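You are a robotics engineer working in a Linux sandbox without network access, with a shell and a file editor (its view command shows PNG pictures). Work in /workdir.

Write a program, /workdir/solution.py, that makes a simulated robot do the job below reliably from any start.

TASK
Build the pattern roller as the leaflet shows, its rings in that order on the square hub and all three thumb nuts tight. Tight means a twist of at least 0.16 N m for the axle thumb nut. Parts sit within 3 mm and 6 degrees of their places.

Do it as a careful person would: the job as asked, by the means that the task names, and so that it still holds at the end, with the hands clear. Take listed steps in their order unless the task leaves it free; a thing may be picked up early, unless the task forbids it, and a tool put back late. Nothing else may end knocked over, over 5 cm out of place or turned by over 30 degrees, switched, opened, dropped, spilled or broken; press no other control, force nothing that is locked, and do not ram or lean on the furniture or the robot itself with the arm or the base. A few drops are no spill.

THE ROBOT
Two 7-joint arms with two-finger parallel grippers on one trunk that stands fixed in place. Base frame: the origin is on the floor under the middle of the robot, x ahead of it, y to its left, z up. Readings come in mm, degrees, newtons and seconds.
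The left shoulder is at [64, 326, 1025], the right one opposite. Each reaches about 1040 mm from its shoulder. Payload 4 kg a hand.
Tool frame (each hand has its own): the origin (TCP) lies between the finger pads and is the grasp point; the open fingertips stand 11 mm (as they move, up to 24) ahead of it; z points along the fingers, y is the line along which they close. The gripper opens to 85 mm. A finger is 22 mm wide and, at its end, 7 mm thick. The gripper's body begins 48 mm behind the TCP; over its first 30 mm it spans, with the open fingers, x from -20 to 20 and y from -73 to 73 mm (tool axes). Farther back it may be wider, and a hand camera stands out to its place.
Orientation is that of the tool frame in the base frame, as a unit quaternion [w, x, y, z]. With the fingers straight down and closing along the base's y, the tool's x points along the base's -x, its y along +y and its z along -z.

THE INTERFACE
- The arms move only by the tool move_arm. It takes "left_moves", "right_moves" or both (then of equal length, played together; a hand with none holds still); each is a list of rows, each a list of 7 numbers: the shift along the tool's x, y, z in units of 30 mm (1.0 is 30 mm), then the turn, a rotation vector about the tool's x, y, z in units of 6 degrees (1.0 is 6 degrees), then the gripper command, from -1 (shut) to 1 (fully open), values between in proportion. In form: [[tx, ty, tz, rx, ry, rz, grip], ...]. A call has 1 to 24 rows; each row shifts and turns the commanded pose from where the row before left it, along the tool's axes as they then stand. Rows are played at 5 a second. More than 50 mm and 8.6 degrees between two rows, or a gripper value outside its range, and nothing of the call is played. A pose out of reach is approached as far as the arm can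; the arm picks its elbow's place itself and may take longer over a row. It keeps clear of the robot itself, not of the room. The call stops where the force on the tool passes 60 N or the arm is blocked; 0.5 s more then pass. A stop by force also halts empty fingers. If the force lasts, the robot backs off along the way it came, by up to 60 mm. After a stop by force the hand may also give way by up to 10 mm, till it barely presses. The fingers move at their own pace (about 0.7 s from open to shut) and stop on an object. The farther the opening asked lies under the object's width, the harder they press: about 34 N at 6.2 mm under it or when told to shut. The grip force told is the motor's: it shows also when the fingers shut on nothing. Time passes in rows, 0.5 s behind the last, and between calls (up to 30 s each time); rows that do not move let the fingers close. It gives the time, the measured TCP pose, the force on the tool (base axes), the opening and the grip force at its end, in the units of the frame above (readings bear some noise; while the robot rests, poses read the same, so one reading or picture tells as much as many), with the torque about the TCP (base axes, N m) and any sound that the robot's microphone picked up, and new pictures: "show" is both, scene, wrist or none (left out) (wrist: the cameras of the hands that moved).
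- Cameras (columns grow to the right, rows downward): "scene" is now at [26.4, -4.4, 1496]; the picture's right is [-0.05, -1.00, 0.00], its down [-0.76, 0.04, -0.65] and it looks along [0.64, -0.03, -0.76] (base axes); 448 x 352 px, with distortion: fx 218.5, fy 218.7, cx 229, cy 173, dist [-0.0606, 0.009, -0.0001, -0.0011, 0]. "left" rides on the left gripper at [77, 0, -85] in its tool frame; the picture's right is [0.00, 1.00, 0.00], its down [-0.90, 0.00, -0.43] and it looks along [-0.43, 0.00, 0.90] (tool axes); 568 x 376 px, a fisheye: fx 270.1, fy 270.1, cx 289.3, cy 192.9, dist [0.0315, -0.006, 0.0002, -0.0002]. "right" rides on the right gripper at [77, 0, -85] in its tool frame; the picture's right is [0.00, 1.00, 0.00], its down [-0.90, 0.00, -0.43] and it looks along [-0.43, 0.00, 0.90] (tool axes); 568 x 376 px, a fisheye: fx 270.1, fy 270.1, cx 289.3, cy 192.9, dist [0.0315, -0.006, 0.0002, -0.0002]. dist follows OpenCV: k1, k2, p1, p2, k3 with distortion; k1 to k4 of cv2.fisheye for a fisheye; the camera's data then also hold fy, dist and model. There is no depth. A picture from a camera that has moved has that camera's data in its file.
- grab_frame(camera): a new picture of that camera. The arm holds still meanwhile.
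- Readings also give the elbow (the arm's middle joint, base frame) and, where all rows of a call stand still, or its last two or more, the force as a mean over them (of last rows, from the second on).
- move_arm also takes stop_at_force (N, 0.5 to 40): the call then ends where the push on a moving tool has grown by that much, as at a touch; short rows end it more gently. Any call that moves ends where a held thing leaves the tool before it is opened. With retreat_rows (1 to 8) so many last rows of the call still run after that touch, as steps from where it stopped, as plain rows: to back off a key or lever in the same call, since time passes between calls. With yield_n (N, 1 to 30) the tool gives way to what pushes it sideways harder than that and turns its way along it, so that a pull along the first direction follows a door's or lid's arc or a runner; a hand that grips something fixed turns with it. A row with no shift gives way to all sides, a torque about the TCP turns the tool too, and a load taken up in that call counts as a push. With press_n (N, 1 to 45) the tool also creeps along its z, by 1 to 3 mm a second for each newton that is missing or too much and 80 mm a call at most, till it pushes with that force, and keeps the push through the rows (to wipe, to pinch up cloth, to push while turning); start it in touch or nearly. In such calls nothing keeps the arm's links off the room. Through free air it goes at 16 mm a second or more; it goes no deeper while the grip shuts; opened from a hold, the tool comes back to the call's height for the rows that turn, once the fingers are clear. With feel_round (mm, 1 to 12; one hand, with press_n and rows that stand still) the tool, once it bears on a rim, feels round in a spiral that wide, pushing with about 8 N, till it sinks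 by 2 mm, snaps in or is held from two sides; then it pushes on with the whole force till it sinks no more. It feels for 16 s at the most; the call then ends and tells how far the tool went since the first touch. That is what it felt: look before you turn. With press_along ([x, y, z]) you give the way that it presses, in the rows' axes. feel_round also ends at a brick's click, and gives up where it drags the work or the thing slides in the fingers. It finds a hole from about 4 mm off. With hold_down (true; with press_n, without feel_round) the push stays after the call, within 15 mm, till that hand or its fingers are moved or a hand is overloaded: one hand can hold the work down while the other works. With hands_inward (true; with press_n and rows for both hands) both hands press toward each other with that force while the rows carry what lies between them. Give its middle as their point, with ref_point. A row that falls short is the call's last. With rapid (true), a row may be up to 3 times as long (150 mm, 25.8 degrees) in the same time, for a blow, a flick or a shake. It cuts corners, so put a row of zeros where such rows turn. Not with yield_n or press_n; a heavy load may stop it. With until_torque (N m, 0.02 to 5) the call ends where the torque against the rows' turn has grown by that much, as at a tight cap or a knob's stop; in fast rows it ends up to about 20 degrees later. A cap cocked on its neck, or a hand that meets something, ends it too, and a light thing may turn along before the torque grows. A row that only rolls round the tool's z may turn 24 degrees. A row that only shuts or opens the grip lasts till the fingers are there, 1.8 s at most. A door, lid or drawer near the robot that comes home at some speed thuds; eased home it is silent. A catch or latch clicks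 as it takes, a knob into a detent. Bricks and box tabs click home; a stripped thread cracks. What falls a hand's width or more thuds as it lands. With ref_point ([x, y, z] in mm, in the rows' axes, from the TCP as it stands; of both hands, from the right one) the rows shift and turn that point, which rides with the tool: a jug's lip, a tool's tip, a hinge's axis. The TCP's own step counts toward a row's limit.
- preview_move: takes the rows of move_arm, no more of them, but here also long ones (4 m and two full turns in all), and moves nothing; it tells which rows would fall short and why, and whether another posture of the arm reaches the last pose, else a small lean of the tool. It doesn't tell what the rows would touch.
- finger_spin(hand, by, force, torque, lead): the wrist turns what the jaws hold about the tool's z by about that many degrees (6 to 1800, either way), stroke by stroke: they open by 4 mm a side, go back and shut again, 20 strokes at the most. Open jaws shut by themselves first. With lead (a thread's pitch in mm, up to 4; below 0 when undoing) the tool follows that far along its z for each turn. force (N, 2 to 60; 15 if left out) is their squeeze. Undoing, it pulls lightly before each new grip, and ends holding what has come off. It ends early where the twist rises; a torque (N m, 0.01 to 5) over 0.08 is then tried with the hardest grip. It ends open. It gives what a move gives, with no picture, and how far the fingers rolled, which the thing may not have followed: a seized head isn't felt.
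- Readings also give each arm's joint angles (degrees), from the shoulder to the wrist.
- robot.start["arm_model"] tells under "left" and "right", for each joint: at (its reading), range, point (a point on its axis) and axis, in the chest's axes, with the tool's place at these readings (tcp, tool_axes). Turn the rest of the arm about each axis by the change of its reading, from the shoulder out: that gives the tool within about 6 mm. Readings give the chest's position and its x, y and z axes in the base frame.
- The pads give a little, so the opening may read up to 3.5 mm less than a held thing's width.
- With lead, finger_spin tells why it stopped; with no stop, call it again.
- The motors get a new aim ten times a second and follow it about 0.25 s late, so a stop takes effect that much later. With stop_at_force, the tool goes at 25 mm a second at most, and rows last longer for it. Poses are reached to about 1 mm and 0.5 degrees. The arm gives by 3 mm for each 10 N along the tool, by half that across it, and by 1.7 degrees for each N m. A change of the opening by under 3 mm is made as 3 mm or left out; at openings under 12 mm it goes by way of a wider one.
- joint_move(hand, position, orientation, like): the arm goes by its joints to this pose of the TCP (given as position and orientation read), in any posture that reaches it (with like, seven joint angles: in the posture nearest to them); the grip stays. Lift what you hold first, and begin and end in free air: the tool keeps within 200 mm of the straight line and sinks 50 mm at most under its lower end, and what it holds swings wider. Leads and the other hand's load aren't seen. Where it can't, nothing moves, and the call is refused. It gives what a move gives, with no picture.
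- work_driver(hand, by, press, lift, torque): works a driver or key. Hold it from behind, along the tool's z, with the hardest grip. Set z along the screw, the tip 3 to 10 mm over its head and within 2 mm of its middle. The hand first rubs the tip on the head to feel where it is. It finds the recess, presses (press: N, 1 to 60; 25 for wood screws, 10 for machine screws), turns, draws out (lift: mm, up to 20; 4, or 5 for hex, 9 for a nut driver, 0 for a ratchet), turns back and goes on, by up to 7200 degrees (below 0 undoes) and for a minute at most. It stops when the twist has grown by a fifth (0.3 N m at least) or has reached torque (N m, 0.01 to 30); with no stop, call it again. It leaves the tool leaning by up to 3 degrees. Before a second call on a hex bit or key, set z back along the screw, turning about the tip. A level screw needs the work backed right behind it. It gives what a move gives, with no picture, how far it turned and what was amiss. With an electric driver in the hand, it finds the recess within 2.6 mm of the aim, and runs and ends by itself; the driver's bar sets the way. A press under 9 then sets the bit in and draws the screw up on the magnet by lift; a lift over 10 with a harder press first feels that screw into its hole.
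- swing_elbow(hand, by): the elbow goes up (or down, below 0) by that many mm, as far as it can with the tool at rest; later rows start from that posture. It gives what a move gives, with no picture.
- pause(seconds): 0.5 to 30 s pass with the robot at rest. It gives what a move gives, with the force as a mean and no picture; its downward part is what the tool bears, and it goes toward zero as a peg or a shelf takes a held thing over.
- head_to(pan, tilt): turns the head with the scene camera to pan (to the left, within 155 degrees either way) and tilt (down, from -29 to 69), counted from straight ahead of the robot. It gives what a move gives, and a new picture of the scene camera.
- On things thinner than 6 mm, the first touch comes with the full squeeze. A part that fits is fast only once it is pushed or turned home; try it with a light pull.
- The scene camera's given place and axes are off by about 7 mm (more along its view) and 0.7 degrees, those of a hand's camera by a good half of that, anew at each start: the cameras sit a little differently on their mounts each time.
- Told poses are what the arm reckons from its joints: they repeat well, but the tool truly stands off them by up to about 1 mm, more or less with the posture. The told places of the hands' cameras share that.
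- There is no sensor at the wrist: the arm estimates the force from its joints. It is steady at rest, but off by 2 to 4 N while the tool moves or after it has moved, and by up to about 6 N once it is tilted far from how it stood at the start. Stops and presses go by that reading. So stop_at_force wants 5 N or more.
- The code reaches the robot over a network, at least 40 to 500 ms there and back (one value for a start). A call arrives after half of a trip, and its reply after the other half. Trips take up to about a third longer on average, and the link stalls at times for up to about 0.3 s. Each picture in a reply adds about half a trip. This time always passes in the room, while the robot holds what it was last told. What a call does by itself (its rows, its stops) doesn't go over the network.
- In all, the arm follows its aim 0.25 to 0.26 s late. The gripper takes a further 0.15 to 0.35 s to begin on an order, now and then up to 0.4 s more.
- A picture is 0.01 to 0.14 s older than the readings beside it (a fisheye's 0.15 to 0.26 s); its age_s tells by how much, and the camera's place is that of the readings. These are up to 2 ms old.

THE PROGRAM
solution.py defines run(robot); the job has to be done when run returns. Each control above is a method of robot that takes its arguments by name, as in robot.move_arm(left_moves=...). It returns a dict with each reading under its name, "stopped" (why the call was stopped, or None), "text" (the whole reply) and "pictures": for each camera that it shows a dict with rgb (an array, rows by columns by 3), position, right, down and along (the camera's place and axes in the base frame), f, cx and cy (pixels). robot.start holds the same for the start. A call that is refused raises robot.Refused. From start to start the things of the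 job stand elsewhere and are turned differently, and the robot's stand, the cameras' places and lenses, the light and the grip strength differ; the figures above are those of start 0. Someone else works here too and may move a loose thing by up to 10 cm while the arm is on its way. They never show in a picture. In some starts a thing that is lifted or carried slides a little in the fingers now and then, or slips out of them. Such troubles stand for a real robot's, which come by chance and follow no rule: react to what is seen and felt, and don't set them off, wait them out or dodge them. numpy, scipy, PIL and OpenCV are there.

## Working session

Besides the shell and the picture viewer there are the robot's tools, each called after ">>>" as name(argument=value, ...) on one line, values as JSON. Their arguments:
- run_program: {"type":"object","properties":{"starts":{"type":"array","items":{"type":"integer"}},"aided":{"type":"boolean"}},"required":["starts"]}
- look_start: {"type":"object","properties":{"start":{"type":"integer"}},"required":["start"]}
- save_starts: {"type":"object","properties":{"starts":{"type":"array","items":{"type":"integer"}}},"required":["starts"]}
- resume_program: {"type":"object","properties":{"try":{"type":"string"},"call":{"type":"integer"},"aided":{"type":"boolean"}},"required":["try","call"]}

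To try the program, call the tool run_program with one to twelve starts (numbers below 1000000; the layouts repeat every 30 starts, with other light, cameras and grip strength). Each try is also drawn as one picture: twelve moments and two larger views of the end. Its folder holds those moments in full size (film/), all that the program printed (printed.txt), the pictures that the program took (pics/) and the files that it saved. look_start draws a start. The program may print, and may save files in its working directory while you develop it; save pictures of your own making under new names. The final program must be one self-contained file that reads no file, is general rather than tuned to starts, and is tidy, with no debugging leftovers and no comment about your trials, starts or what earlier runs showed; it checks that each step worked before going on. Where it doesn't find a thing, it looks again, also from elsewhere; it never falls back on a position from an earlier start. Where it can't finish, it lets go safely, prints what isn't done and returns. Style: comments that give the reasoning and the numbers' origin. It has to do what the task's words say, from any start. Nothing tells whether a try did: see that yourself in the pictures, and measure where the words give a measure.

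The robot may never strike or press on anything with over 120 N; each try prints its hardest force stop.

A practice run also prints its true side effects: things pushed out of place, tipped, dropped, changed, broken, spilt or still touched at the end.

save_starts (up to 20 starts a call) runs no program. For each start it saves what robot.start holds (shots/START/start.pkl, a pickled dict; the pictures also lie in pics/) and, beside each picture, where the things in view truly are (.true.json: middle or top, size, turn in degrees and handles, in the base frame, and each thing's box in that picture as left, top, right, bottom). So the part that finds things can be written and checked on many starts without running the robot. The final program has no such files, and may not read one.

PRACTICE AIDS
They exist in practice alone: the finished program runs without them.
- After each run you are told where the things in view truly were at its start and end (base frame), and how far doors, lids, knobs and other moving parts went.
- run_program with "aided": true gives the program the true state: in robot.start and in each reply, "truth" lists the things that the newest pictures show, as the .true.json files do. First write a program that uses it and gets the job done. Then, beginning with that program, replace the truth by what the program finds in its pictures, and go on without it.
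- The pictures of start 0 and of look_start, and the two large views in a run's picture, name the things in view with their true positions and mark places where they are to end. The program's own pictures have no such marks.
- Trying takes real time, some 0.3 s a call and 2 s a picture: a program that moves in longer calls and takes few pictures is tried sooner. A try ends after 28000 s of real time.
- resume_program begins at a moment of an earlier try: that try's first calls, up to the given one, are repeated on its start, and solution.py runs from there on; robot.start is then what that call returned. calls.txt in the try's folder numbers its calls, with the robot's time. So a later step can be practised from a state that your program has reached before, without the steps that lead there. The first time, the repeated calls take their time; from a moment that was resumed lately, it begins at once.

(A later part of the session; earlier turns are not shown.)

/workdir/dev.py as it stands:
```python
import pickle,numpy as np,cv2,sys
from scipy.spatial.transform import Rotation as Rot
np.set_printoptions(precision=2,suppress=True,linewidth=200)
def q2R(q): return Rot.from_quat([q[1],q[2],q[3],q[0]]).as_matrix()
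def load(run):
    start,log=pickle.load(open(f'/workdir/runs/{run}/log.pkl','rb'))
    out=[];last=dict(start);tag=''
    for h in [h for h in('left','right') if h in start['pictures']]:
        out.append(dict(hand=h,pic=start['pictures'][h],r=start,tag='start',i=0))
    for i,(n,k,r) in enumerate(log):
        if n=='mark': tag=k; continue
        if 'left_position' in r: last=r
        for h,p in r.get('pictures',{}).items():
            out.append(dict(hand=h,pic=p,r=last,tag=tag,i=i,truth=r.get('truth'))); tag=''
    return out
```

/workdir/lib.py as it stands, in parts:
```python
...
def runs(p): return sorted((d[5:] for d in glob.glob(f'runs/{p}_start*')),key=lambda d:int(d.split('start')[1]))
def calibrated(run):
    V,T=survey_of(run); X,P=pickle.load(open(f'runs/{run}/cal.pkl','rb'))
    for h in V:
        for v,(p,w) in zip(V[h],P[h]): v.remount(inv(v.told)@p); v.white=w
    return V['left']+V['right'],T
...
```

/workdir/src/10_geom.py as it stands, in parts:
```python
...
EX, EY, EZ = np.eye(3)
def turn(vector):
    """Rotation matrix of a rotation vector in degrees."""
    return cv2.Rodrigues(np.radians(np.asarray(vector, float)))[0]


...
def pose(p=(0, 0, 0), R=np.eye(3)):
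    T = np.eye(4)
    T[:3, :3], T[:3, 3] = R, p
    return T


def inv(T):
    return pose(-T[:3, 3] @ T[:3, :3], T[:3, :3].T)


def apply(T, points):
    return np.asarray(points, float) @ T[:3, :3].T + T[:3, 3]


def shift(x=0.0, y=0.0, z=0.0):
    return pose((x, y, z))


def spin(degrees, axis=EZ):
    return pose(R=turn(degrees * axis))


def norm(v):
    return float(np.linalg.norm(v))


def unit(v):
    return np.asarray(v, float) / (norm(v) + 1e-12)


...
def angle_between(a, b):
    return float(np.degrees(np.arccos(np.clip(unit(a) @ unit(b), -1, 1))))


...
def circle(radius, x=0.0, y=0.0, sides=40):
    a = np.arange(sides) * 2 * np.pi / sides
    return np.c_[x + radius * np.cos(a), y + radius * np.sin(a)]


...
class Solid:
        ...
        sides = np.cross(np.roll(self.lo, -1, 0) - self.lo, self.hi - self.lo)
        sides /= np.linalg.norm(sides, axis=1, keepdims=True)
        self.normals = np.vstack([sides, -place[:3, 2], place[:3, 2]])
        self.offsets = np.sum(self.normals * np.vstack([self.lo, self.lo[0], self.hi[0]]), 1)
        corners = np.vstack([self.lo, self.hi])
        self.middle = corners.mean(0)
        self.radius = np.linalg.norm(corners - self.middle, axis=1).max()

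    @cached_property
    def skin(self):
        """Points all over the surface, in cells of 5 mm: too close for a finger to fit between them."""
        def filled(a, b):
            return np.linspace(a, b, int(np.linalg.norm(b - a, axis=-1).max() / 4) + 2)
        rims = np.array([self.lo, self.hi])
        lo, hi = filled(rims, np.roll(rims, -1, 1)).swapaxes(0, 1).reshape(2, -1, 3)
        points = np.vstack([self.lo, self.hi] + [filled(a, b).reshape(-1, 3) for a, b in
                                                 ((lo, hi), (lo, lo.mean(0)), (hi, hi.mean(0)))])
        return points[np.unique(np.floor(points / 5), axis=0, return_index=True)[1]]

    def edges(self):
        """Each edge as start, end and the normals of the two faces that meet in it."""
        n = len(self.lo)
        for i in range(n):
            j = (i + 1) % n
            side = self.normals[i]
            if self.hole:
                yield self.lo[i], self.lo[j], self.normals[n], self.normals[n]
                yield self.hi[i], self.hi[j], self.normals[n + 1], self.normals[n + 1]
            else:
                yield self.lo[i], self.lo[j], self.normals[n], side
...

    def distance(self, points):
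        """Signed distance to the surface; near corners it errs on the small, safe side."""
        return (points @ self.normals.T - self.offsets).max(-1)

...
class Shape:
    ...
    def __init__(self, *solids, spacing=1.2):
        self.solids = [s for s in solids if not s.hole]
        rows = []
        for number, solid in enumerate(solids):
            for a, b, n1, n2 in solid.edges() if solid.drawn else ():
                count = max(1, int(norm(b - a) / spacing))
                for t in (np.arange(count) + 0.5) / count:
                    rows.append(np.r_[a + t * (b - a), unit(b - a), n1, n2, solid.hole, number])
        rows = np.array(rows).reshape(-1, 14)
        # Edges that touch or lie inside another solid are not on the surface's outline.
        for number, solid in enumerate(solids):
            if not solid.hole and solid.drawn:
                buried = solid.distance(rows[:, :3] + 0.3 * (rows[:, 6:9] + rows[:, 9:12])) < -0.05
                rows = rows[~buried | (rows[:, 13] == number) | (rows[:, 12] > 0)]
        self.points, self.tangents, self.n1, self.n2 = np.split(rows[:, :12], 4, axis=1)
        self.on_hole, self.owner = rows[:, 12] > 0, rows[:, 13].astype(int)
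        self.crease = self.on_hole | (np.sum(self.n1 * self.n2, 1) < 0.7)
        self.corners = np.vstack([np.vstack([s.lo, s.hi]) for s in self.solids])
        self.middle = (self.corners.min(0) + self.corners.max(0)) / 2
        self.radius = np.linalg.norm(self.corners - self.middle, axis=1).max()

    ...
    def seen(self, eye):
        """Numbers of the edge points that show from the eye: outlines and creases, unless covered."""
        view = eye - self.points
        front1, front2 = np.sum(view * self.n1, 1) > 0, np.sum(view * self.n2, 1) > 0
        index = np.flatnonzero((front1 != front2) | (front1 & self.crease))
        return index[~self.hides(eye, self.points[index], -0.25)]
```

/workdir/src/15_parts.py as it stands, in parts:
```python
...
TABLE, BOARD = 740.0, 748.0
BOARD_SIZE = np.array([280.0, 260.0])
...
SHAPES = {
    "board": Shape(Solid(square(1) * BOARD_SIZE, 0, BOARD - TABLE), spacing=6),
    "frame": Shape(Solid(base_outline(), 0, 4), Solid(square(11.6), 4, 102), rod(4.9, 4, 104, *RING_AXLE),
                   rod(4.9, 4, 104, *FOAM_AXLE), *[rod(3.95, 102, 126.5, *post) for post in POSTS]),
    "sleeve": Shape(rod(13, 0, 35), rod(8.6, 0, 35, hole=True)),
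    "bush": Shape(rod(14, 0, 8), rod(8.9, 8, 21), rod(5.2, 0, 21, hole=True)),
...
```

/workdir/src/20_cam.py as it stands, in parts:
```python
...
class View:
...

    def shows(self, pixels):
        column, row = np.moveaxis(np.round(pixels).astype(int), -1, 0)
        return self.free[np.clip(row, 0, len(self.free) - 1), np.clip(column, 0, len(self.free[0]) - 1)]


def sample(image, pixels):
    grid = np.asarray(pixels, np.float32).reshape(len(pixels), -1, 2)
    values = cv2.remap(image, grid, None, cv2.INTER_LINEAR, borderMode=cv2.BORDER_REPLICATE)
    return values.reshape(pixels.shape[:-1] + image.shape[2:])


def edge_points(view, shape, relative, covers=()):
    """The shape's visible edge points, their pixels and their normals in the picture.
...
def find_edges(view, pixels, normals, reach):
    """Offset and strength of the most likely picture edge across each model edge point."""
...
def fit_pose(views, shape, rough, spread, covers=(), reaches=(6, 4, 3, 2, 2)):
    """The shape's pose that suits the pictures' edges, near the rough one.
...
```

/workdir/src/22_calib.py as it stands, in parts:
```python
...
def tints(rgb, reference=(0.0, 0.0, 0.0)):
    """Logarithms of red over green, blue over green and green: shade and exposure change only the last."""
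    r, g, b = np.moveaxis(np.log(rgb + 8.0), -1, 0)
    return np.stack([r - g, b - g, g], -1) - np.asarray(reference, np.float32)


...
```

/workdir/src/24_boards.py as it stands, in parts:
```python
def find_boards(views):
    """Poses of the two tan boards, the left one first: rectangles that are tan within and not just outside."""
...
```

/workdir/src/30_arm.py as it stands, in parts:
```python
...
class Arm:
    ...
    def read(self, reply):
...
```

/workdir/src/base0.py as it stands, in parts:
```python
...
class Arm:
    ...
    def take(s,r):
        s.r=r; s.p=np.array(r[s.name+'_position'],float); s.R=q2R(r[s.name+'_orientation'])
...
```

```bash
cd /workdir && python - <<'E'
s=open('/workdir/src/15_parts.py').read()
s+='''

class Kind:
    """What is known of one kind of part. Its own z is the axis of its bore, with z = 0 at its foot.

    tints: the ranges of its colour against the table's, see tints().
    tilts: how far its axis may be from upright where it lies; about 90 is on its side.
    fold: how many turns about the axis look alike (0 for round). flips: it is the same upside down.
    """

    def __init__(self, name, count, tints, tilts, fold=0, flips=True):
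        self.name, self.count, self.tilts, self.fold, self.flips = name, count, tilts, fold, flips
        self.low, self.high = np.array(tints, float).T
        self.shape = SHAPES[name]
        self.height = self.shape.corners[:, 2].max()


ANY, GREY = (-3, 3), ((-0.1, 0.2), (-0.14, 0.14))
KINDS = {kind.name: kind for kind in (
    Kind("frame", 1, ((0.35, 3), (-0.45, 0.08), ANY), (0,), 1, False),
    Kind("foam", 1, ((-0.02, 0.24), (-1.2, -0.16), (-0.3, 3)), (0, 14, 90)),
    Kind("leaf", 2, ((-3, -0.22), (-3, -0.15), ANY), (0, 15, 90), 4),
    Kind("flower", 1, ((0.4, 3), (0.04, 3), ANY), (0, 15, 90), 4),
    Kind("sleeve", 2, ((-3, 0.0), (0.12, 3), ANY), (0, 22, 90)),
    Kind("plate", 1, ((0.35, 3), (-0.45, 0.08), ANY), (0,), 1),
    Kind("handle", 1, ((0.28, 0.8), (-1.5, -0.33), ANY), (0, 90), 1),
    Kind("nut", 3, ((0.05, 0.55), (-3, -0.4), ANY), (0, 25, 47, 90)),
    Kind("spacer", 2, (*GREY, (-3, -0.15)), (0, 18), 4),
    Kind("bush", 2, (*GREY, (0.08, 3)), (0, 27, 111, 180), 0, False),
    Kind("hub", 1, (*GREY, ANY), (0, 95), 4, False))}
'''
open('/workdir/src/15_parts.py','w').write(s)
s=open('/workdir/src/10_geom.py').read()
s=s.replace('''    def distance(self, points):
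        return np.min(''','''    @cached_property
    def skin(self):
        return np.vstack([solid.skin for solid in self.solids])

    def distance(self, points):
        return np.min(''')
open('/workdir/src/10_geom.py','w').write(s)
s=open('/workdir/src/20_cam.py').read()
s=s.replace('''    def shows(self''','''    @cached_property
    def edge_maps(self):
        """For eight directions across an edge: how clearly one runs there, from 0 to 1."""
        dx, dy = (cv2.Sobel(self.smooth, -1, a, 1 - a, scale=1 / 8) for a in (1, 0))
        change = [np.linalg.norm(np.cos(a) * dx + np.sin(a) * dy, axis=2) for a in np.arange(8) * np.pi / 8]
        # Grain gives about 1.5 grey levels a pixel.
        clear = [np.maximum(change[k] - change[k - 4] - 1.5, 0) for k in range(8)]
        return np.array([cv2.GaussianBlur(c / (c + 4), (0, 0), 1.6) for c in clear], np.float32)

    def coloured(self, kind):
        tint = tints(self.smooth, self.white)
        return np.all((tint > kind.low) & (tint < kind.high), -1).astype(np.float32)

    def shows(self''')
s=s.replace('''        column, row = np.moveaxis(np.round(pixels).astype(int), -1, 0)
        return self.free[np.clip(row, 0, len(self.free) - 1), np.clip(column, 0, len(self.free[0]) - 1)]
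''','''        return self.free.take(self.cells(pixels))

    def cells(self, pixels):
        rows, columns = self.free.shape
        return (np.clip(pixels[..., 1] + 0.5, 0, rows - 1).astype(int) * columns
                + np.clip(pixels[..., 0] + 0.5, 0, columns - 1).astype(int))
''')
open('/workdir/src/20_cam.py','w').write(s)
E
cat > src/26_find.py <<'E'


# ---------------------------------------------------------------- finding the parts

class Part:
    def __init__(self, kind, place, score=1.0):
        self.kind, self.pose, self.score = kind, place, score

    @property
    def middle(self):
        return apply(self.pose, self.kind.shape.middle)

    @property
    def skin(self):
        return apply(self.pose, self.kind.shape.skin)

    def overlaps(self, other):
        inside = other.kind.shape.distance(apply(inv(other.pose), self.skin)) < -2
        return inside.mean() > 0.05


def ground(boards, points, grown=0.0):
    """The height of the table or the board under each point."""
    level = np.full(points.shape[:-1], TABLE)
    for board in boards:
        local = (points[..., :2] - board[:2, 3]) @ board[:2, :2]
        level[np.all(np.abs(local) < BOARD_SIZE / 2 + grown, -1)] = BOARD
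    return level


def attitudes(kind, tilt):
    """Turns of a part with its axis at this tilt, so close together that its rim moves 7 mm between them."""
    count = int(np.ceil(2 * np.pi * kind.shape.radius / 7))
    if tilt % 180 == 0:
        yaws = np.linspace(0, 360 / kind.fold, min(count // kind.fold, 3 if kind.fold > 1 else 48),
                           endpoint=False) if kind.fold else [0]
    else:
        sweep = 180 if tilt == 90 and kind.flips and kind.fold != 1 else 360
        yaws = np.linspace(0, sweep, max(6, int(count * np.sin(np.radians(tilt)) * sweep / 360)), endpoint=False)
    return [turn(yaw * EZ) @ turn(tilt * EX) for yaw in yaws]


def best_views(views, point, count):
    """The nearest pictures that show the point and 25 mm round it, and then those that show a part of that."""
    around = point + np.c_[circle(25, sides=8), np.zeros(8)]
    shown = [view.shows(view.pixels(around)).mean() for view in views]
    order = np.argsort([norm(view.eye - point) / (share + 1e-3) for view, share in zip(views, shown)])
    return [views[k] for k in order[:count] if shown[k] > 0.3]


def likely_cells(views, kind, cells):
    """Of the cells (x, y, ground level), those over which the pictures have the part's colour and some edges."""
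    width = min(kind.shape.radius, 22) * 0.6
    colour, edges, count = np.zeros((3, len(cells)))
    points = cells + min(kind.height, 40) / 2 * EZ
    for view in views:
        distance = np.linalg.norm(points - view.eye, axis=1)
        index = view.cells(view.pixels(points))
        weight = view.free.take(index) * (distance < 560) / distance ** 2
        blur = width * view.f[0] / (view.eye[2] - TABLE)
        colour += weight * cv2.GaussianBlur(view.coloured(kind), (0, 0), blur).take(index)
        edges += weight * cv2.GaussianBlur(view.edge_maps.max(0), (0, 0), blur).take(index)
        count += weight
    return cells[(colour > 0.16 * count) & (edges > 0.09 * count)]


def rough_places(views, kind, tilts, cells, boards):
    """Tries the part in each attitude with its middle over each cell; gives the scores and poses, best first.

    The cells are taken in tiles of 48 mm, within which the part shows the same edges and
    its picture moves in proportion.
    """
    shape, found = kind.shape, []
    turns = [R for tilt in tilts for R in attitudes(kind, tilt)]
    tiles, tile_of = np.unique(cells[:, :2] // 48, axis=0, return_inverse=True)
    for number in range(len(tiles)):
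        here = cells[tile_of.ravel() == number]
        centre = here.mean(0)
        chosen = best_views(views, centre + 10 * EZ, 4)
        for R in turns if chosen else ():
            corners = (shape.corners - shape.middle) @ R.T
            feet = corners[np.argsort(corners[:, 2])[:len(corners) // 2:4]]
            rest = (ground(boards, here[:, None] + feet, -3.0) - feet[:, 2]).max(1)
            # The plate lies on rails, 8 mm above its board.
            middles = np.vstack([np.c_[here[:, :2], rest + lift] for lift in ((0, 8) if kind.name == "plate" else (0,))])
            place = pose(middles.mean(0) - R @ shape.middle, R)
            total, count = np.zeros((2, len(middles)))
            for view in chosen:
                index = shape.seen_from(apply(inv(place), view.eye))
                points = apply(place, shape.points[index])
                steps = np.concatenate([np.zeros((1, len(index), 3)), np.eye(3)[:, None] + 0 * points,
                                        [shape.tangents[index] @ R.T]])
                pixels = view.pixels(points + steps)
                slopes, pixels = pixels[1:] - pixels[0], pixels[0]
                way = np.round(np.arctan2(slopes[3, :, 0], -slopes[3, :, 1]) * 8 / np.pi).astype(int) % 8
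                index = view.cells(pixels + np.tensordot(middles - middles.mean(0), slopes[:3], 1))
                shown = view.free.take(index)
                total += (view.edge_maps.take(index + way * view.free.size) * shown).mean(1)
                count += shown.mean(1)
            score = total / (count + 0.3)
            found.append((score.max(), shift(*(middles[score.argmax()] - middles.mean(0))) @ place))
    return sorted(found, key=lambda entry: -entry[0])


def agreement(views, kind, place, covers=()):
    """How well the pictures bear the part out: the shares of its edges and of its colour that are there."""
    shape, edges, colour = kind.shape, [], []
    for view in views:
        index, pixels, normals = edge_points(view, shape, view.back @ place,
                                             [(other, view.back @ at) for other, at in covers])
        if len(index) < 12:
            continue
        offset, strength = find_edges(view, pixels, normals, 2)
        edges.append(np.clip((strength - 3) / 7, 0, 1) * np.exp(-0.5 * (offset / 0.8) ** 2))
        inner = view.pixels(apply(place, shape.core))
        tint = tints(sample(view.smooth, inner), view.white)
        colour.append(np.all((tint > kind.low) & (tint < kind.high), 1)[view.shows(inner)])
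    if not edges:
        return 0.0, 0.0
    return np.concatenate(edges).mean(), np.r_[np.concatenate(colour), 0].mean()


def settle(views, kind, place, covers=(), spread=(4, 4, 4, 10, 10, 10)):
    """The part's pose from a rough one. A square bore may be turned any way, so that is searched between two fits."""
    if kind.name == "frame":
        spread = (*spread[:2], 0.5, 0, 0, spread[5])
    place = fit_pose(views, kind.shape, place, spread, covers, (7, 5, 3))
    if kind.fold == 4:
        place = max((place @ spin(a) for a in range(0, 90, 15)), key=lambda p: agreement(views, kind, p, covers)[0])
    return fit_pose(views, kind.shape, place, spread, covers, (4, 3, 2, 2))
E
python - <<'E'
s=open('/workdir/src/10_geom.py').read()
s+='''
    def seen_from(self, eye):
        """Some 50 of the points that show, for a rough search; eyes within about 10 degrees share one answer."""
        key = tuple(np.round(unit(eye - self.middle) * 5))
        if key not in self.known:
            index = self.seen(self.middle + 300 * unit(key))
            self.known[key] = index[::max(1, len(index) // 50)]
        return self.known[key]
'''
s=s.replace('''        self.middle = (self.corners.min(0)''','''        self.known = {}
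        self.middle = (self.corners.min(0)''')
s=s.replace('''        self.solids = [s for s in solids if not s.hole]
''','''        self.solids, self.holes = [s for s in solids if not s.hole], [s for s in solids if s.hole]
''')
s=s.replace('''    def distance(self, points):
        return np.min(''','''    @cached_property
    def core(self):
        """Points well within the material, where a picture has the part's own colour."""
        points = np.vstack([s.middle + 0.8 * (s.skin - s.middle) for s in self.solids])
        for hole in self.holes:
            points = points[hole.distance(points) > 1]
        return points[::max(1, len(points) // 80)]

    def distance(self, points):
        return np.min(''')
open('/workdir/src/10_geom.py','w').write(s)
E
cat > fnd.py <<'E'
from lib import *
import time
for run in runs('010')[int(sys.argv[1]):int(sys.argv[2])]:
    V,T=calibrated(run); B=[b for b,_ in find_boards(V)]
    g=np.dstack(np.meshgrid(np.arange(470,990,4.),np.arange(-640,640,4.),[0.])).reshape(-1,3); g[:,2]=ground(B,g)
    print(run)
    for kind in KINDS.values():
        t=time.time(); c=likely_cells(V,kind,g); t1=time.time(); F=rough_places(V,kind,kind.tilts,c,B); t2=time.time()
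        C=[]
        for s,p in F:
            m=apply(p,kind.shape.middle)
            if all(norm(m-x[1])>15 for x in C): C.append((s,m,p))
            if len(C)>=kind.count+2: break
        out=''
        for s,m,p in C:
            vs=best_views(V,m,4); p=settle(vs,kind,p); m=apply(p,kind.shape.middle); e,col=agreement(vs,kind,p)
            d=min([(norm(m-x['centre']),angle_between(p[:3,2],EZ)-x['tilt']) for x in T if x['kind']==kind.name]+[(999,0)])
            out+=f" [{s:.2f} e{e:.2f} c{col:.2f} d{d[0]:.1f}"+(f" t{d[1]:.0f}]" if d[0]<20 else "]")
        print(f"  {kind.name:6s} {len(c):5d} {t1-t:.1f} {t2-t1:.1f} {time.time()-t2:.1f}",out)
E
OMP_NUM_THREADS=1 python fnd.py 0 3
```

```text
010_start1
  frame   1700 1.2 1.4 0.5  [0.49 e0.78 c0.62 d0.5 t0] [0.39 e0.45 c0.57 d22.7] [0.34 e0.45 c0.70 d22.3]
  foam    3432 0.3 2.4 0.2  [0.43 e0.75 c0.70 d1.6 t1] [0.32 e0.37 c0.27 d364.7] [0.30 e0.46 c0.20 d974.9]
  leaf     701 0.3 0.3 0.2  [0.57 e0.92 c1.00 d0.8 t0] [0.56 e0.88 c1.00 d0.9 t0] [0.31 e0.39 c0.67 d21.0] [0.29 e0.38 c0.81 d19.8 t87]
  flower   465 0.3 0.2 0.2  [0.59 e0.90 c0.99 d0.6 t0] [0.26 e0.38 c0.90 d16.3 t84] [0.23 e0.31 c0.66 d31.6]
  sleeve   308 0.3 0.1 0.1  [0.63 e0.77 c0.89 d1.4 t3] [0.55 e0.73 c0.98 d1.2 t1] [0.27 e0.34 c0.43 d15.9 t72] [0.25 e0.30 c0.17 d28.8]
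  plate   1751 0.3 1.2 0.2  [0.50 e0.77 c0.97 d1.9 t0] [0.33 e0.46 c0.56 d63.7] [0.29 e0.39 c0.55 d31.3]
  handle  3908 0.3 6.9 0.2  [0.42 e0.74 c0.63 d2.1 t0] [0.29 e0.32 c0.53 d24.8] [0.26 e0.39 c0.68 d45.7]
  nut     2718 0.2 1.1 0.1  [0.53 e0.77 c0.98 d1.6 t1] [0.50 e0.76 c1.00 d1.6 t1] [0.47 e0.48 c0.97 d195.9] [0.34 e0.38 c0.85 d86.8] [0.34 e0.32 c0.16 d721.1]
  spacer  7115 0.3 1.1 0.2  [0.56 e0.89 c0.93 d0.5 t0] [0.55 e0.88 c0.94 d0.5 t1] [0.39 e0.48 c0.47 d220.1] [0.35 e0.42 c0.81 d189.5]
  bush   10906 0.2 3.5 0.1  [0.56 e0.79 c0.85 d0.5 t-3] [0.39 e0.70 c0.86 d0.7 t0] [0.36 e0.43 c0.34 d477.7] [0.36 e0.48 c0.33 d209.8]
  hub    25438 0.3 13.1 0.2  [0.41 e0.90 c0.99 d0.6 t0] [0.36 e0.42 c0.83 d208.4] [0.35 e0.42 c0.80 d230.3]
010_start2
  frame   1512 1.2 1.1 0.4  [0.42 e0.83 c0.61 d0.5 t0] [0.31 e0.47 c0.61 d23.1] [0.31 e0.41 c0.60 d20.3]
  foam    4087 0.3 2.5 0.2  [0.52 e0.80 c0.58 d0.8 t0] [0.31 e0.41 c0.13 d432.6] [0.31 e0.48 c0.25 d396.6]
  leaf     783 0.3 0.3 0.2  [0.61 e0.92 c1.00 d0.6 t0] [0.55 e0.86 c1.00 d0.5 t0] [0.38 e0.86 c1.00 d0.4 t0] [0.33 e0.38 c0.74 d33.3]
  flower   505 0.3 0.2 0.2  [0.56 e0.92 c1.00 d0.3 t0] [0.27 e0.37 c0.88 d17.4 t85] [0.24 e0.32 c0.82 d17.0 t92]
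  sleeve   265 0.3 0.1 0.1  [0.63 e0.92 c0.95 d0.5 t1] [0.63 e0.91 c0.95 d0.7 t1] [0.23 e0.23 c0.31 d18.8 t25] [0.20 e0.27 c0.19 d33.5]
  plate   1591 0.3 1.0 0.2  [0.48 e0.85 c0.97 d0.7 t0] [0.32 e0.56 c0.52 d64.4] [0.26 e0.38 c0.52 d32.1]
  handle  4726 0.3 8.1 0.2  [0.35 e0.69 c0.76 d0.5 t1] [0.28 e0.35 c0.08 d306.3] [0.27 e0.40 c0.17 d421.5]
  nut     3072 0.2 1.1 0.1  [0.52 e0.82 c0.99 d135.1] [0.49 e0.82 c0.99 d0.8 t1] [0.37 e0.54 c0.40 d398.7] [0.37 e0.67 c0.99 d1.0 t0] [0.34 e0.47 c0.21 d390.1]
  spacer  7652 0.3 1.0 0.2  [0.51 e0.90 c0.97 d0.7 t1] [0.46 e0.82 c0.91 d0.4 t-0] [0.39 e0.60 c0.47 d672.1] [0.33 e0.35 c0.33 d191.8]
  bush   10270 0.2 3.2 0.1  [0.62 e0.75 c0.87 d0.7 t-1] [0.54 e0.76 c0.86 d0.6 t2] [0.37 e0.48 c0.44 d238.9] [0.36 e0.52 c0.33 d315.8]
  hub    24964 0.3 12.3 0.2  [0.38 e0.34 c0.80 d81.1] [0.38 e0.41 c0.98 d199.2] [0.37 e0.44 c0.99 d260.1]
010_start5
  frame   1716 1.2 1.3 0.5  [0.52 e0.74 c0.57 d1.9 t0] [0.39 e0.45 c0.58 d22.6] [0.37 e0.43 c0.59 d21.6]
  foam    5489 0.3 3.5 0.1  [0.41 e0.75 c0.84 d0.7 t0] [0.31 e0.36 c0.18 d896.8] [0.30 e0.47 c0.12 d925.6]
  leaf     762 0.3 0.3 0.2  [0.60 e0.91 c1.00 d0.1 t0] [0.55 e0.83 c1.00 d1.1 t2] [0.31 e0.35 c0.54 d37.7] [0.30 e0.32 c0.75 d15.2 t27]
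  flower   397 0.3 0.1 0.2  [0.52 e0.89 c0.99 d0.3 t0] [0.26 e0.35 c0.76 d19.7 t86] [0.24 e0.29 c0.80 d19.5 t94]
  sleeve   244 0.4 0.1 0.1  [0.68 e0.73 c0.86 d2.6 t2] [0.58 e0.74 c1.00 d1.8 t2] [0.28 e0.45 c0.40 d20.8] [0.27 e0.37 c0.06 d26.7]
  plate   1790 0.3 1.4 0.2  [0.49 e0.80 c0.99 d2.0 t1] [0.32 e0.52 c0.53 d64.6] [0.29 e0.40 c0.62 d27.8]
  handle  1922 0.3 4.1 0.3  [0.43 e0.69 c0.69 d2.9 t1] [0.30 e0.36 c0.46 d33.6] [0.29 e0.35 c0.19 d24.5]
  nut     1766 0.3 1.1 0.1  [0.50 e0.74 c0.99 d81.8] [0.49 e0.76 c0.89 d2.3 t3] [0.46 e0.79 c1.00 d2.5 t2] [0.35 e0.39 c0.76 d102.2] [0.34 e0.41 c0.23 d295.7]
  spacer  7560 0.3 1.3 0.2  [0.50 e0.92 c0.94 d0.9 t1] [0.47 e0.78 c0.97 d0.8 t-0] [0.33 e0.41 c0.29 d253.2] [0.33 e0.63 c0.55 d633.9]
  bush   11874 0.3 4.6 0.1  [0.53 e0.69 c0.82 d1.1 t-5] [0.43 e0.62 c0.88 d1.5 t2] [0.34 e0.45 c0.32 d331.9] [0.34 e0.33 c0.28 d700.4]
  hub    26328 0.3 13.9 0.2  [0.38 e0.45 c0.99 d549.5] [0.36 e0.70 c1.00 d0.7 t-1] [0.36 e0.43 c0.95 d565.0]
```

```bash
cd /workdir && ls && ls src runs && wc -l src/*
```

```text
ba.py
ba2.py
ba3.py
cal.py
cols.py
dev.py
dims.py
dims2.py
dims3.py
drift.py
fnd.py
handv.py
lib.py
masks.py
mk.sh
mont.py
pads.py
pics
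runs
sheet.py
shots
solution.py
src
start0
surv.py
up.py
v
runs:
002_start1
004_start0
005_start0
006_start0
007_start0
008_start0
009_start0
010_start1
010_start11
010_start13
010_start14
010_start19
010_start2
010_start23
010_start28
010_start29
010_start5
010_start8
010_start9
011_start0

src:
00_head.py
10_geom.py
15_parts.py
17_hand.py
20_cam.py
22_calib.py
24_boards.py
26_find.py
30_arm.py
base0.py
dev_tail.py
t1.py
t2.py
t3.py
t4.py
t5.py
t6.py
t7.py
t8.py
tb.py
    5 src/00_head.py
  202 src/10_geom.py
   71 src/15_parts.py
   33 src/17_hand.py
  188 src/20_cam.py
  104 src/22_calib.py
   25 src/24_boards.py
  130 src/26_find.py
   71 src/30_arm.py
   88 src/base0.py
   20 src/dev_tail.py
   14 src/t1.py
   39 src/t2.py
   39 src/t3.py
   27 src/t4.py
   60 src/t5.py
   22 src/t6.py
   12 src/t7.py
   13 src/t8.py
   37 src/tb.py
 1200 total
```

```bash
cd /workdir && cat src/00_head.py src/10_geom.py src/15_parts.py src/17_hand.py
```

```text
from functools import cached_property, lru_cache

import numpy as np
import cv2
from scipy.spatial.transform import Rotation


# ---------------------------------------------------------------- poses (4 x 4, mm and degrees)

EX, EY, EZ = np.eye(3)


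def turn(vector):
    """Rotation matrix of a rotation vector in degrees."""
    return cv2.Rodrigues(np.radians(np.asarray(vector, float)))[0]


def turn_vector(R):
    return np.degrees(Rotation.from_matrix(R).as_rotvec())


def pose(p=(0, 0, 0), R=np.eye(3)):
    T = np.eye(4)
    T[:3, :3], T[:3, 3] = R, p
    return T


def inv(T):
    return pose(-T[:3, 3] @ T[:3, :3], T[:3, :3].T)


def apply(T, points):
    return np.asarray(points, float) @ T[:3, :3].T + T[:3, 3]


def shift(x=0.0, y=0.0, z=0.0):
    return pose((x, y, z))


def spin(degrees, axis=EZ):
    return pose(R=turn(degrees * axis))


def norm(v):
    return float(np.linalg.norm(v))


def unit(v):
    return np.asarray(v, float) / (norm(v) + 1e-12)


def wrap(angle, period=360.0):
    return (angle + period / 2) % period - period / 2


def heading(v):
    return float(np.degrees(np.arctan2(v[1], v[0])))


def angle_between(a, b):
    return float(np.degrees(np.arccos(np.clip(unit(a) @ unit(b), -1, 1))))


def tip_onto(a, b):
    """The smallest rotation that takes direction a to direction b."""
    axis = np.cross(a, b)
    if norm(axis) < 1e-9:
        axis = np.cross(a, EX if abs(a[0]) < 0.9 else EY)
    return turn(unit(axis) * angle_between(a, b))


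def about(point, R):
    """The motion that turns things by R about a point."""
    return pose(point - R @ point, R)


# ---------------------------------------------------------------- shapes

def circle(radius, x=0.0, y=0.0, sides=40):
    a = np.arange(sides) * 2 * np.pi / sides
    return np.c_[x + radius * np.cos(a), y + radius * np.sin(a)]


def rectangle(x0, x1, y0, y1):
    return np.array([[x0, y0], [x1, y0], [x1, y1], [x0, y1]], float)


def square(side, x=0.0, y=0.0):
    return rectangle(x - side / 2, x + side / 2, y - side / 2, y + side / 2)


class Solid:
    """A convex body between a lower and an upper outline (anticlockwise), or a hole of that form."""

    def __init__(self, outline, z0, z1, upper=None, place=np.eye(4), hole=False, drawn=True):
        upper = outline if upper is None else upper
        n = len(outline)
        self.lo = apply(place, np.c_[outline, np.full(n, z0)])
        self.hi = apply(place, np.c_[upper, np.full(n, z1)])
        self.hole, self.drawn = hole, drawn
        sides = np.cross(np.roll(self.lo, -1, 0) - self.lo, self.hi - self.lo)
        sides /= np.linalg.norm(sides, axis=1, keepdims=True)
        self.normals = np.vstack([sides, -place[:3, 2], place[:3, 2]])
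        self.offsets = np.sum(self.normals * np.vstack([self.lo, self.lo[0], self.hi[0]]), 1)
        corners = np.vstack([self.lo, self.hi])
        self.middle = corners.mean(0)
        self.radius = np.linalg.norm(corners - self.middle, axis=1).max()

    @cached_property
    def skin(self):
        """Points all over the surface, in cells of 5 mm: too close for a finger to fit between them."""
        def filled(a, b):
            return np.linspace(a, b, int(np.linalg.norm(b - a, axis=-1).max() / 4) + 2)
        rims = np.array([self.lo, self.hi])
        lo, hi = filled(rims, np.roll(rims, -1, 1)).swapaxes(0, 1).reshape(2, -1, 3)
        points = np.vstack([self.lo, self.hi] + [filled(a, b).reshape(-1, 3) for a, b in
                                                 ((lo, hi), (lo, lo.mean(0)), (hi, hi.mean(0)))])
        return points[np.unique(np.floor(points / 5), axis=0, return_index=True)[1]]

    def edges(self):
        """Each edge as start, end and the normals of the two faces that meet in it."""
        n = len(self.lo)
        for i in range(n):
            j = (i + 1) % n
            side = self.normals[i]
            if self.hole:
                yield self.lo[i], self.lo[j], self.normals[n], self.normals[n]
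                yield self.hi[i], self.hi[j], self.normals[n + 1], self.normals[n + 1]
            else:
                yield self.lo[i], self.lo[j], self.normals[n], side
                yield self.hi[i], self.hi[j], self.normals[n + 1], side
                yield self.lo[j], self.hi[j], side, self.normals[j]

    def distance(self, points):
        """Signed distance to the surface; near corners it errs on the small, safe side."""
        return (points @ self.normals.T - self.offsets).max(-1)

    def hides(self, eye, points, margin):
        """Which points this body, grown by the margin, covers as seen from the eye."""
        room = self.offsets + margin - self.normals @ eye
        rate = (points - eye) @ self.normals.T
        t = room / np.where(np.abs(rate) < 1e-9, 1e-9, rate)
        enter = np.where(rate <= -1e-9, t, 0.0).max(1)
        leave = np.where(rate > -1e-9, t, 1.0).min(1)
        return enter < np.minimum(leave, 1.0)


class Shape:
    """Solids and holes, with points along all edges that a picture could show."""

    def __init__(self, *solids, spacing=1.2):
        self.solids, self.holes = [s for s in solids if not s.hole], [s for s in solids if s.hole]
        rows = []
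        for number, solid in enumerate(solids):
            for a, b, n1, n2 in solid.edges() if solid.drawn else ():
                count = max(1, int(norm(b - a) / spacing))
                for t in (np.arange(count) + 0.5) / count:
                    rows.append(np.r_[a + t * (b - a), unit(b - a), n1, n2, solid.hole, number])
        rows = np.array(rows).reshape(-1, 14)
        # Edges that touch or lie inside another solid are not on the surface's outline.
        for number, solid in enumerate(solids):
            if not solid.hole and solid.drawn:
                buried = solid.distance(rows[:, :3] + 0.3 * (rows[:, 6:9] + rows[:, 9:12])) < -0.05
                rows = rows[~buried | (rows[:, 13] == number) | (rows[:, 12] > 0)]
        self.points, self.tangents, self.n1, self.n2 = np.split(rows[:, :12], 4, axis=1)
        self.on_hole, self.owner = rows[:, 12] > 0, rows[:, 13].astype(int)
        self.crease = self.on_hole | (np.sum(self.n1 * self.n2, 1) < 0.7)
        self.corners = np.vstack([np.vstack([s.lo, s.hi]) for s in self.solids])
        self.known = {}
        self.middle = (self.corners.min(0) + self.corners.max(0)) / 2
        self.radius = np.linalg.norm(self.corners - self.middle, axis=1).max()

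    @cached_property
    def skin(self):
        return np.vstack([solid.skin for solid in self.solids])

    @cached_property
    def core(self):
        """Points well within the material, where a picture has the part's own colour."""
        points = np.vstack([s.middle + 0.8 * (s.skin - s.middle) for s in self.solids])
        for hole in self.holes:
            points = points[hole.distance(points) > 1]
        return points[::max(1, len(points) // 80)]

    def distance(self, points):
        return np.min([s.distance(points) for s in self.solids], 0)

    def hides(self, eye, points, margin):
        hidden = np.zeros(len(points), bool)
        for solid in self.solids:
            hidden |= solid.hides(eye, points, margin)
        return hidden

    def seen(self, eye):
        """Numbers of the edge points that show from the eye: outlines and creases, unless covered."""
        view = eye - self.points
        front1, front2 = np.sum(view * self.n1, 1) > 0, np.sum(view * self.n2, 1) > 0
        index = np.flatnonzero((front1 != front2) | (front1 & self.crease))
        return index[~self.hides(eye, self.points[index], -0.25)]

    def seen_from(self, eye):
        """Some 50 of the points that show, for a rough search; eyes within about 10 degrees share one answer."""
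        key = tuple(np.round(unit(eye - self.middle) * 5))
            index = self.seen(self.middle + 300 * unit(key))
            self.known[key] = index[::max(1, len(index) // 50)]


# ---------------------------------------------------------------- the kit

TABLE, BOARD = 740.0, 748.0
BOARD_SIZE = np.array([280.0, 260.0])
TIE, RING_AXLE, FOAM_AXLE = (0.0, 0.0), (65.0, 29.0), (65.0, -29.0)
POSTS = (TIE, RING_AXLE, FOAM_AXLE)


def rod(radius, z0, z1, x=0.0, y=0.0, upper=None, **options):
    sides = 40 if radius > 10 else 20
    top = None if upper is None else circle(upper, x, y, sides)
    return Solid(circle(radius, x, y, sides), z0, z1, top, **options)


def base_outline():
    round_all = np.vstack([circle(23.9, *post) for post in POSTS]).astype(np.float32)
    return cv2.convexHull(round_all, clockwise=False)[:, 0].astype(float)


ALONG_HANDLE = pose((0, 0, 15), turn(90 * EY))
SHAPES = {
    "board": Shape(Solid(square(1) * BOARD_SIZE, 0, BOARD - TABLE), spacing=6),
    "frame": Shape(Solid(base_outline(), 0, 4), Solid(square(11.6), 4, 102), rod(4.9, 4, 104, *RING_AXLE),
                   rod(4.9, 4, 104, *FOAM_AXLE), *[rod(3.95, 102, 126.5, *post) for post in POSTS]),
    "sleeve": Shape(rod(13, 0, 35), rod(8.6, 0, 35, hole=True)),
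    "bush": Shape(rod(14, 0, 8), rod(8.9, 8, 21), rod(5.2, 0, 21, hole=True)),
    "hub": Shape(rod(19, 0, 4), Solid(square(20), 4, 100), rod(5.3, 0, 100, hole=True)),
    "leaf": Shape(rod(28.5, 0, 24), Solid(square(20.6), 0, 24, hole=True)),
    "flower": Shape(rod(28.5, 0, 28), Solid(square(20.6), 0, 28, hole=True)),
    "spacer": Shape(rod(22, 0, 8), Solid(square(20.6), 0, 8, hole=True)),
    "foam": Shape(rod(24, 0, 3.5, upper=27.5), rod(27.5, 3.5, 80.5), rod(27.5, 80.5, 84, upper=24),
                  rod(9.1, 0, 84, hole=True)),
    "handle": Shape(Solid(square(26), 0, 30), Solid(square(12.6), 0, 30, hole=True),
                    rod(4, 13, 33, place=ALONG_HANDLE), rod(11, 33, 45, upper=14.5, place=ALONG_HANDLE),
                    rod(14.5, 45, 108, place=ALONG_HANDLE), rod(14.5, 108, 118, upper=10.5, place=ALONG_HANDLE)),
    "plate": Shape(Solid(rectangle(51, 79, -44, 44), 0, 6), Solid(rectangle(-14, 51, -14, 14), 0, 6),
                   *[rod(4.7, 0, 6, *post, hole=True) for post in POSTS]),
    "nut": Shape(rod(13.7, 0, 14), rod(4.1, 0, 14, hole=True)),
}


class Kind:
    """What is known of one kind of part. Its own z is the axis of its bore, with z = 0 at its foot.

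    tints: the ranges of its colour against the table's, see tints().
    tilts: how far its axis may be from upright where it lies; about 90 is on its side.
    fold: how many turns about the axis look alike (0 for round). flips: it is the same upside down.
    """

    def __init__(self, name, count, tints, tilts, fold=0, flips=True):
        self.name, self.count, self.tilts, self.fold, self.flips = name, count, tilts, fold, flips
        self.low, self.high = np.array(tints, float).T
        self.shape = SHAPES[name]
        self.height = self.shape.corners[:, 2].max()


ANY, GREY = (-3, 3), ((-0.1, 0.2), (-0.14, 0.14))
KINDS = {kind.name: kind for kind in (
    Kind("frame", 1, ((0.35, 3), (-0.45, 0.08), ANY), (0,), 1, False),
    Kind("foam", 1, ((-0.02, 0.24), (-1.2, -0.16), (-0.3, 3)), (0, 14, 90)),
    Kind("leaf", 2, ((-3, -0.22), (-3, -0.15), ANY), (0, 15, 90), 4),
    Kind("flower", 1, ((0.4, 3), (0.04, 3), ANY), (0, 15, 90), 4),
    Kind("sleeve", 2, ((-3, 0.0), (0.12, 3), ANY), (0, 22, 90)),
    Kind("plate", 1, ((0.35, 3), (-0.45, 0.08), ANY), (0,), 1),
    Kind("handle", 1, ((0.28, 0.8), (-1.5, -0.33), ANY), (0, 90), 1),
    Kind("nut", 3, ((0.05, 0.55), (-3, -0.4), ANY), (0, 25, 47, 90)),
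    Kind("spacer", 2, (*GREY, (-3, -0.15)), (0, 18), 4),
    Kind("bush", 2, (*GREY, (0.08, 3)), (0, 27, 111, 180), 0, False),
    Kind("hub", 1, (*GREY, ANY), (0, 95), 4, False))}


# ---------------------------------------------------------------- the hand

CAMERA = pose((77, 0, -85), np.array([[0, 1, 0], [-0.90259, 0, -0.43051], [-0.43051, 0, 0.90259]]).T)
WRIST = 309.5


def tip_ahead(gap):
    """How far the fingertips stand ahead of the TCP: they swing on links of 57.5 mm (11 mm open, 24 shut)."""
    return np.sqrt(57.5 ** 2 - (gap / 2 - 5.7) ** 2) - 33.0


def leaning(azimuth, lean):
    """Tool axes with the fingers leaning out from straight down toward the azimuth, camera on top."""
    return turn(azimuth * EZ) @ turn(-lean * EY) @ np.diag([1.0, -1.0, -1.0])


@lru_cache(None)
def hand_solids(gap):
    """The hand in the tool frame: two pads first, then the fingers' links, then all behind the palm."""
    half, tip = gap / 2, tip_ahead(gap)
    links = [(11, tip - 37.5, (half, half + 7.5), tip, (half, half + 7.5)),
             (11, tip - 37.5, (half, half + 18), tip - 8, (half, half + 12)),
             (13.5, tip - 58, (half + 1, half + 32), tip - 34, (half + 1, half + 23)),
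             (19.5, -80, (6, 20), tip - 40, (half + 1, half + 13)),
             (14, -92, (25, 71 - 0.15 * half), tip - 52, (half + 15, half + 33))]
    solids = [Solid(rectangle(-x, x, *back), z0, z1, rectangle(-x, x, *front), spin(side))
              for x, z0, back, z1, front in links for side in (0, 180)]
    palm = Solid(rectangle(-22, 22, -38, 38), -90, -50, rectangle(-16, 16, -24, 24))
    return solids + [palm, Solid(circle(39, sides=12), -140, -88), Solid(circle(46, sides=12), -340, -140),
                     Solid(rectangle(-58, -30, -21, 21), -123, -83), Solid(square(30), -29, 0, place=CAMERA),
                     Solid(rectangle(30, 72, -46, 46), -165, -140)]
```

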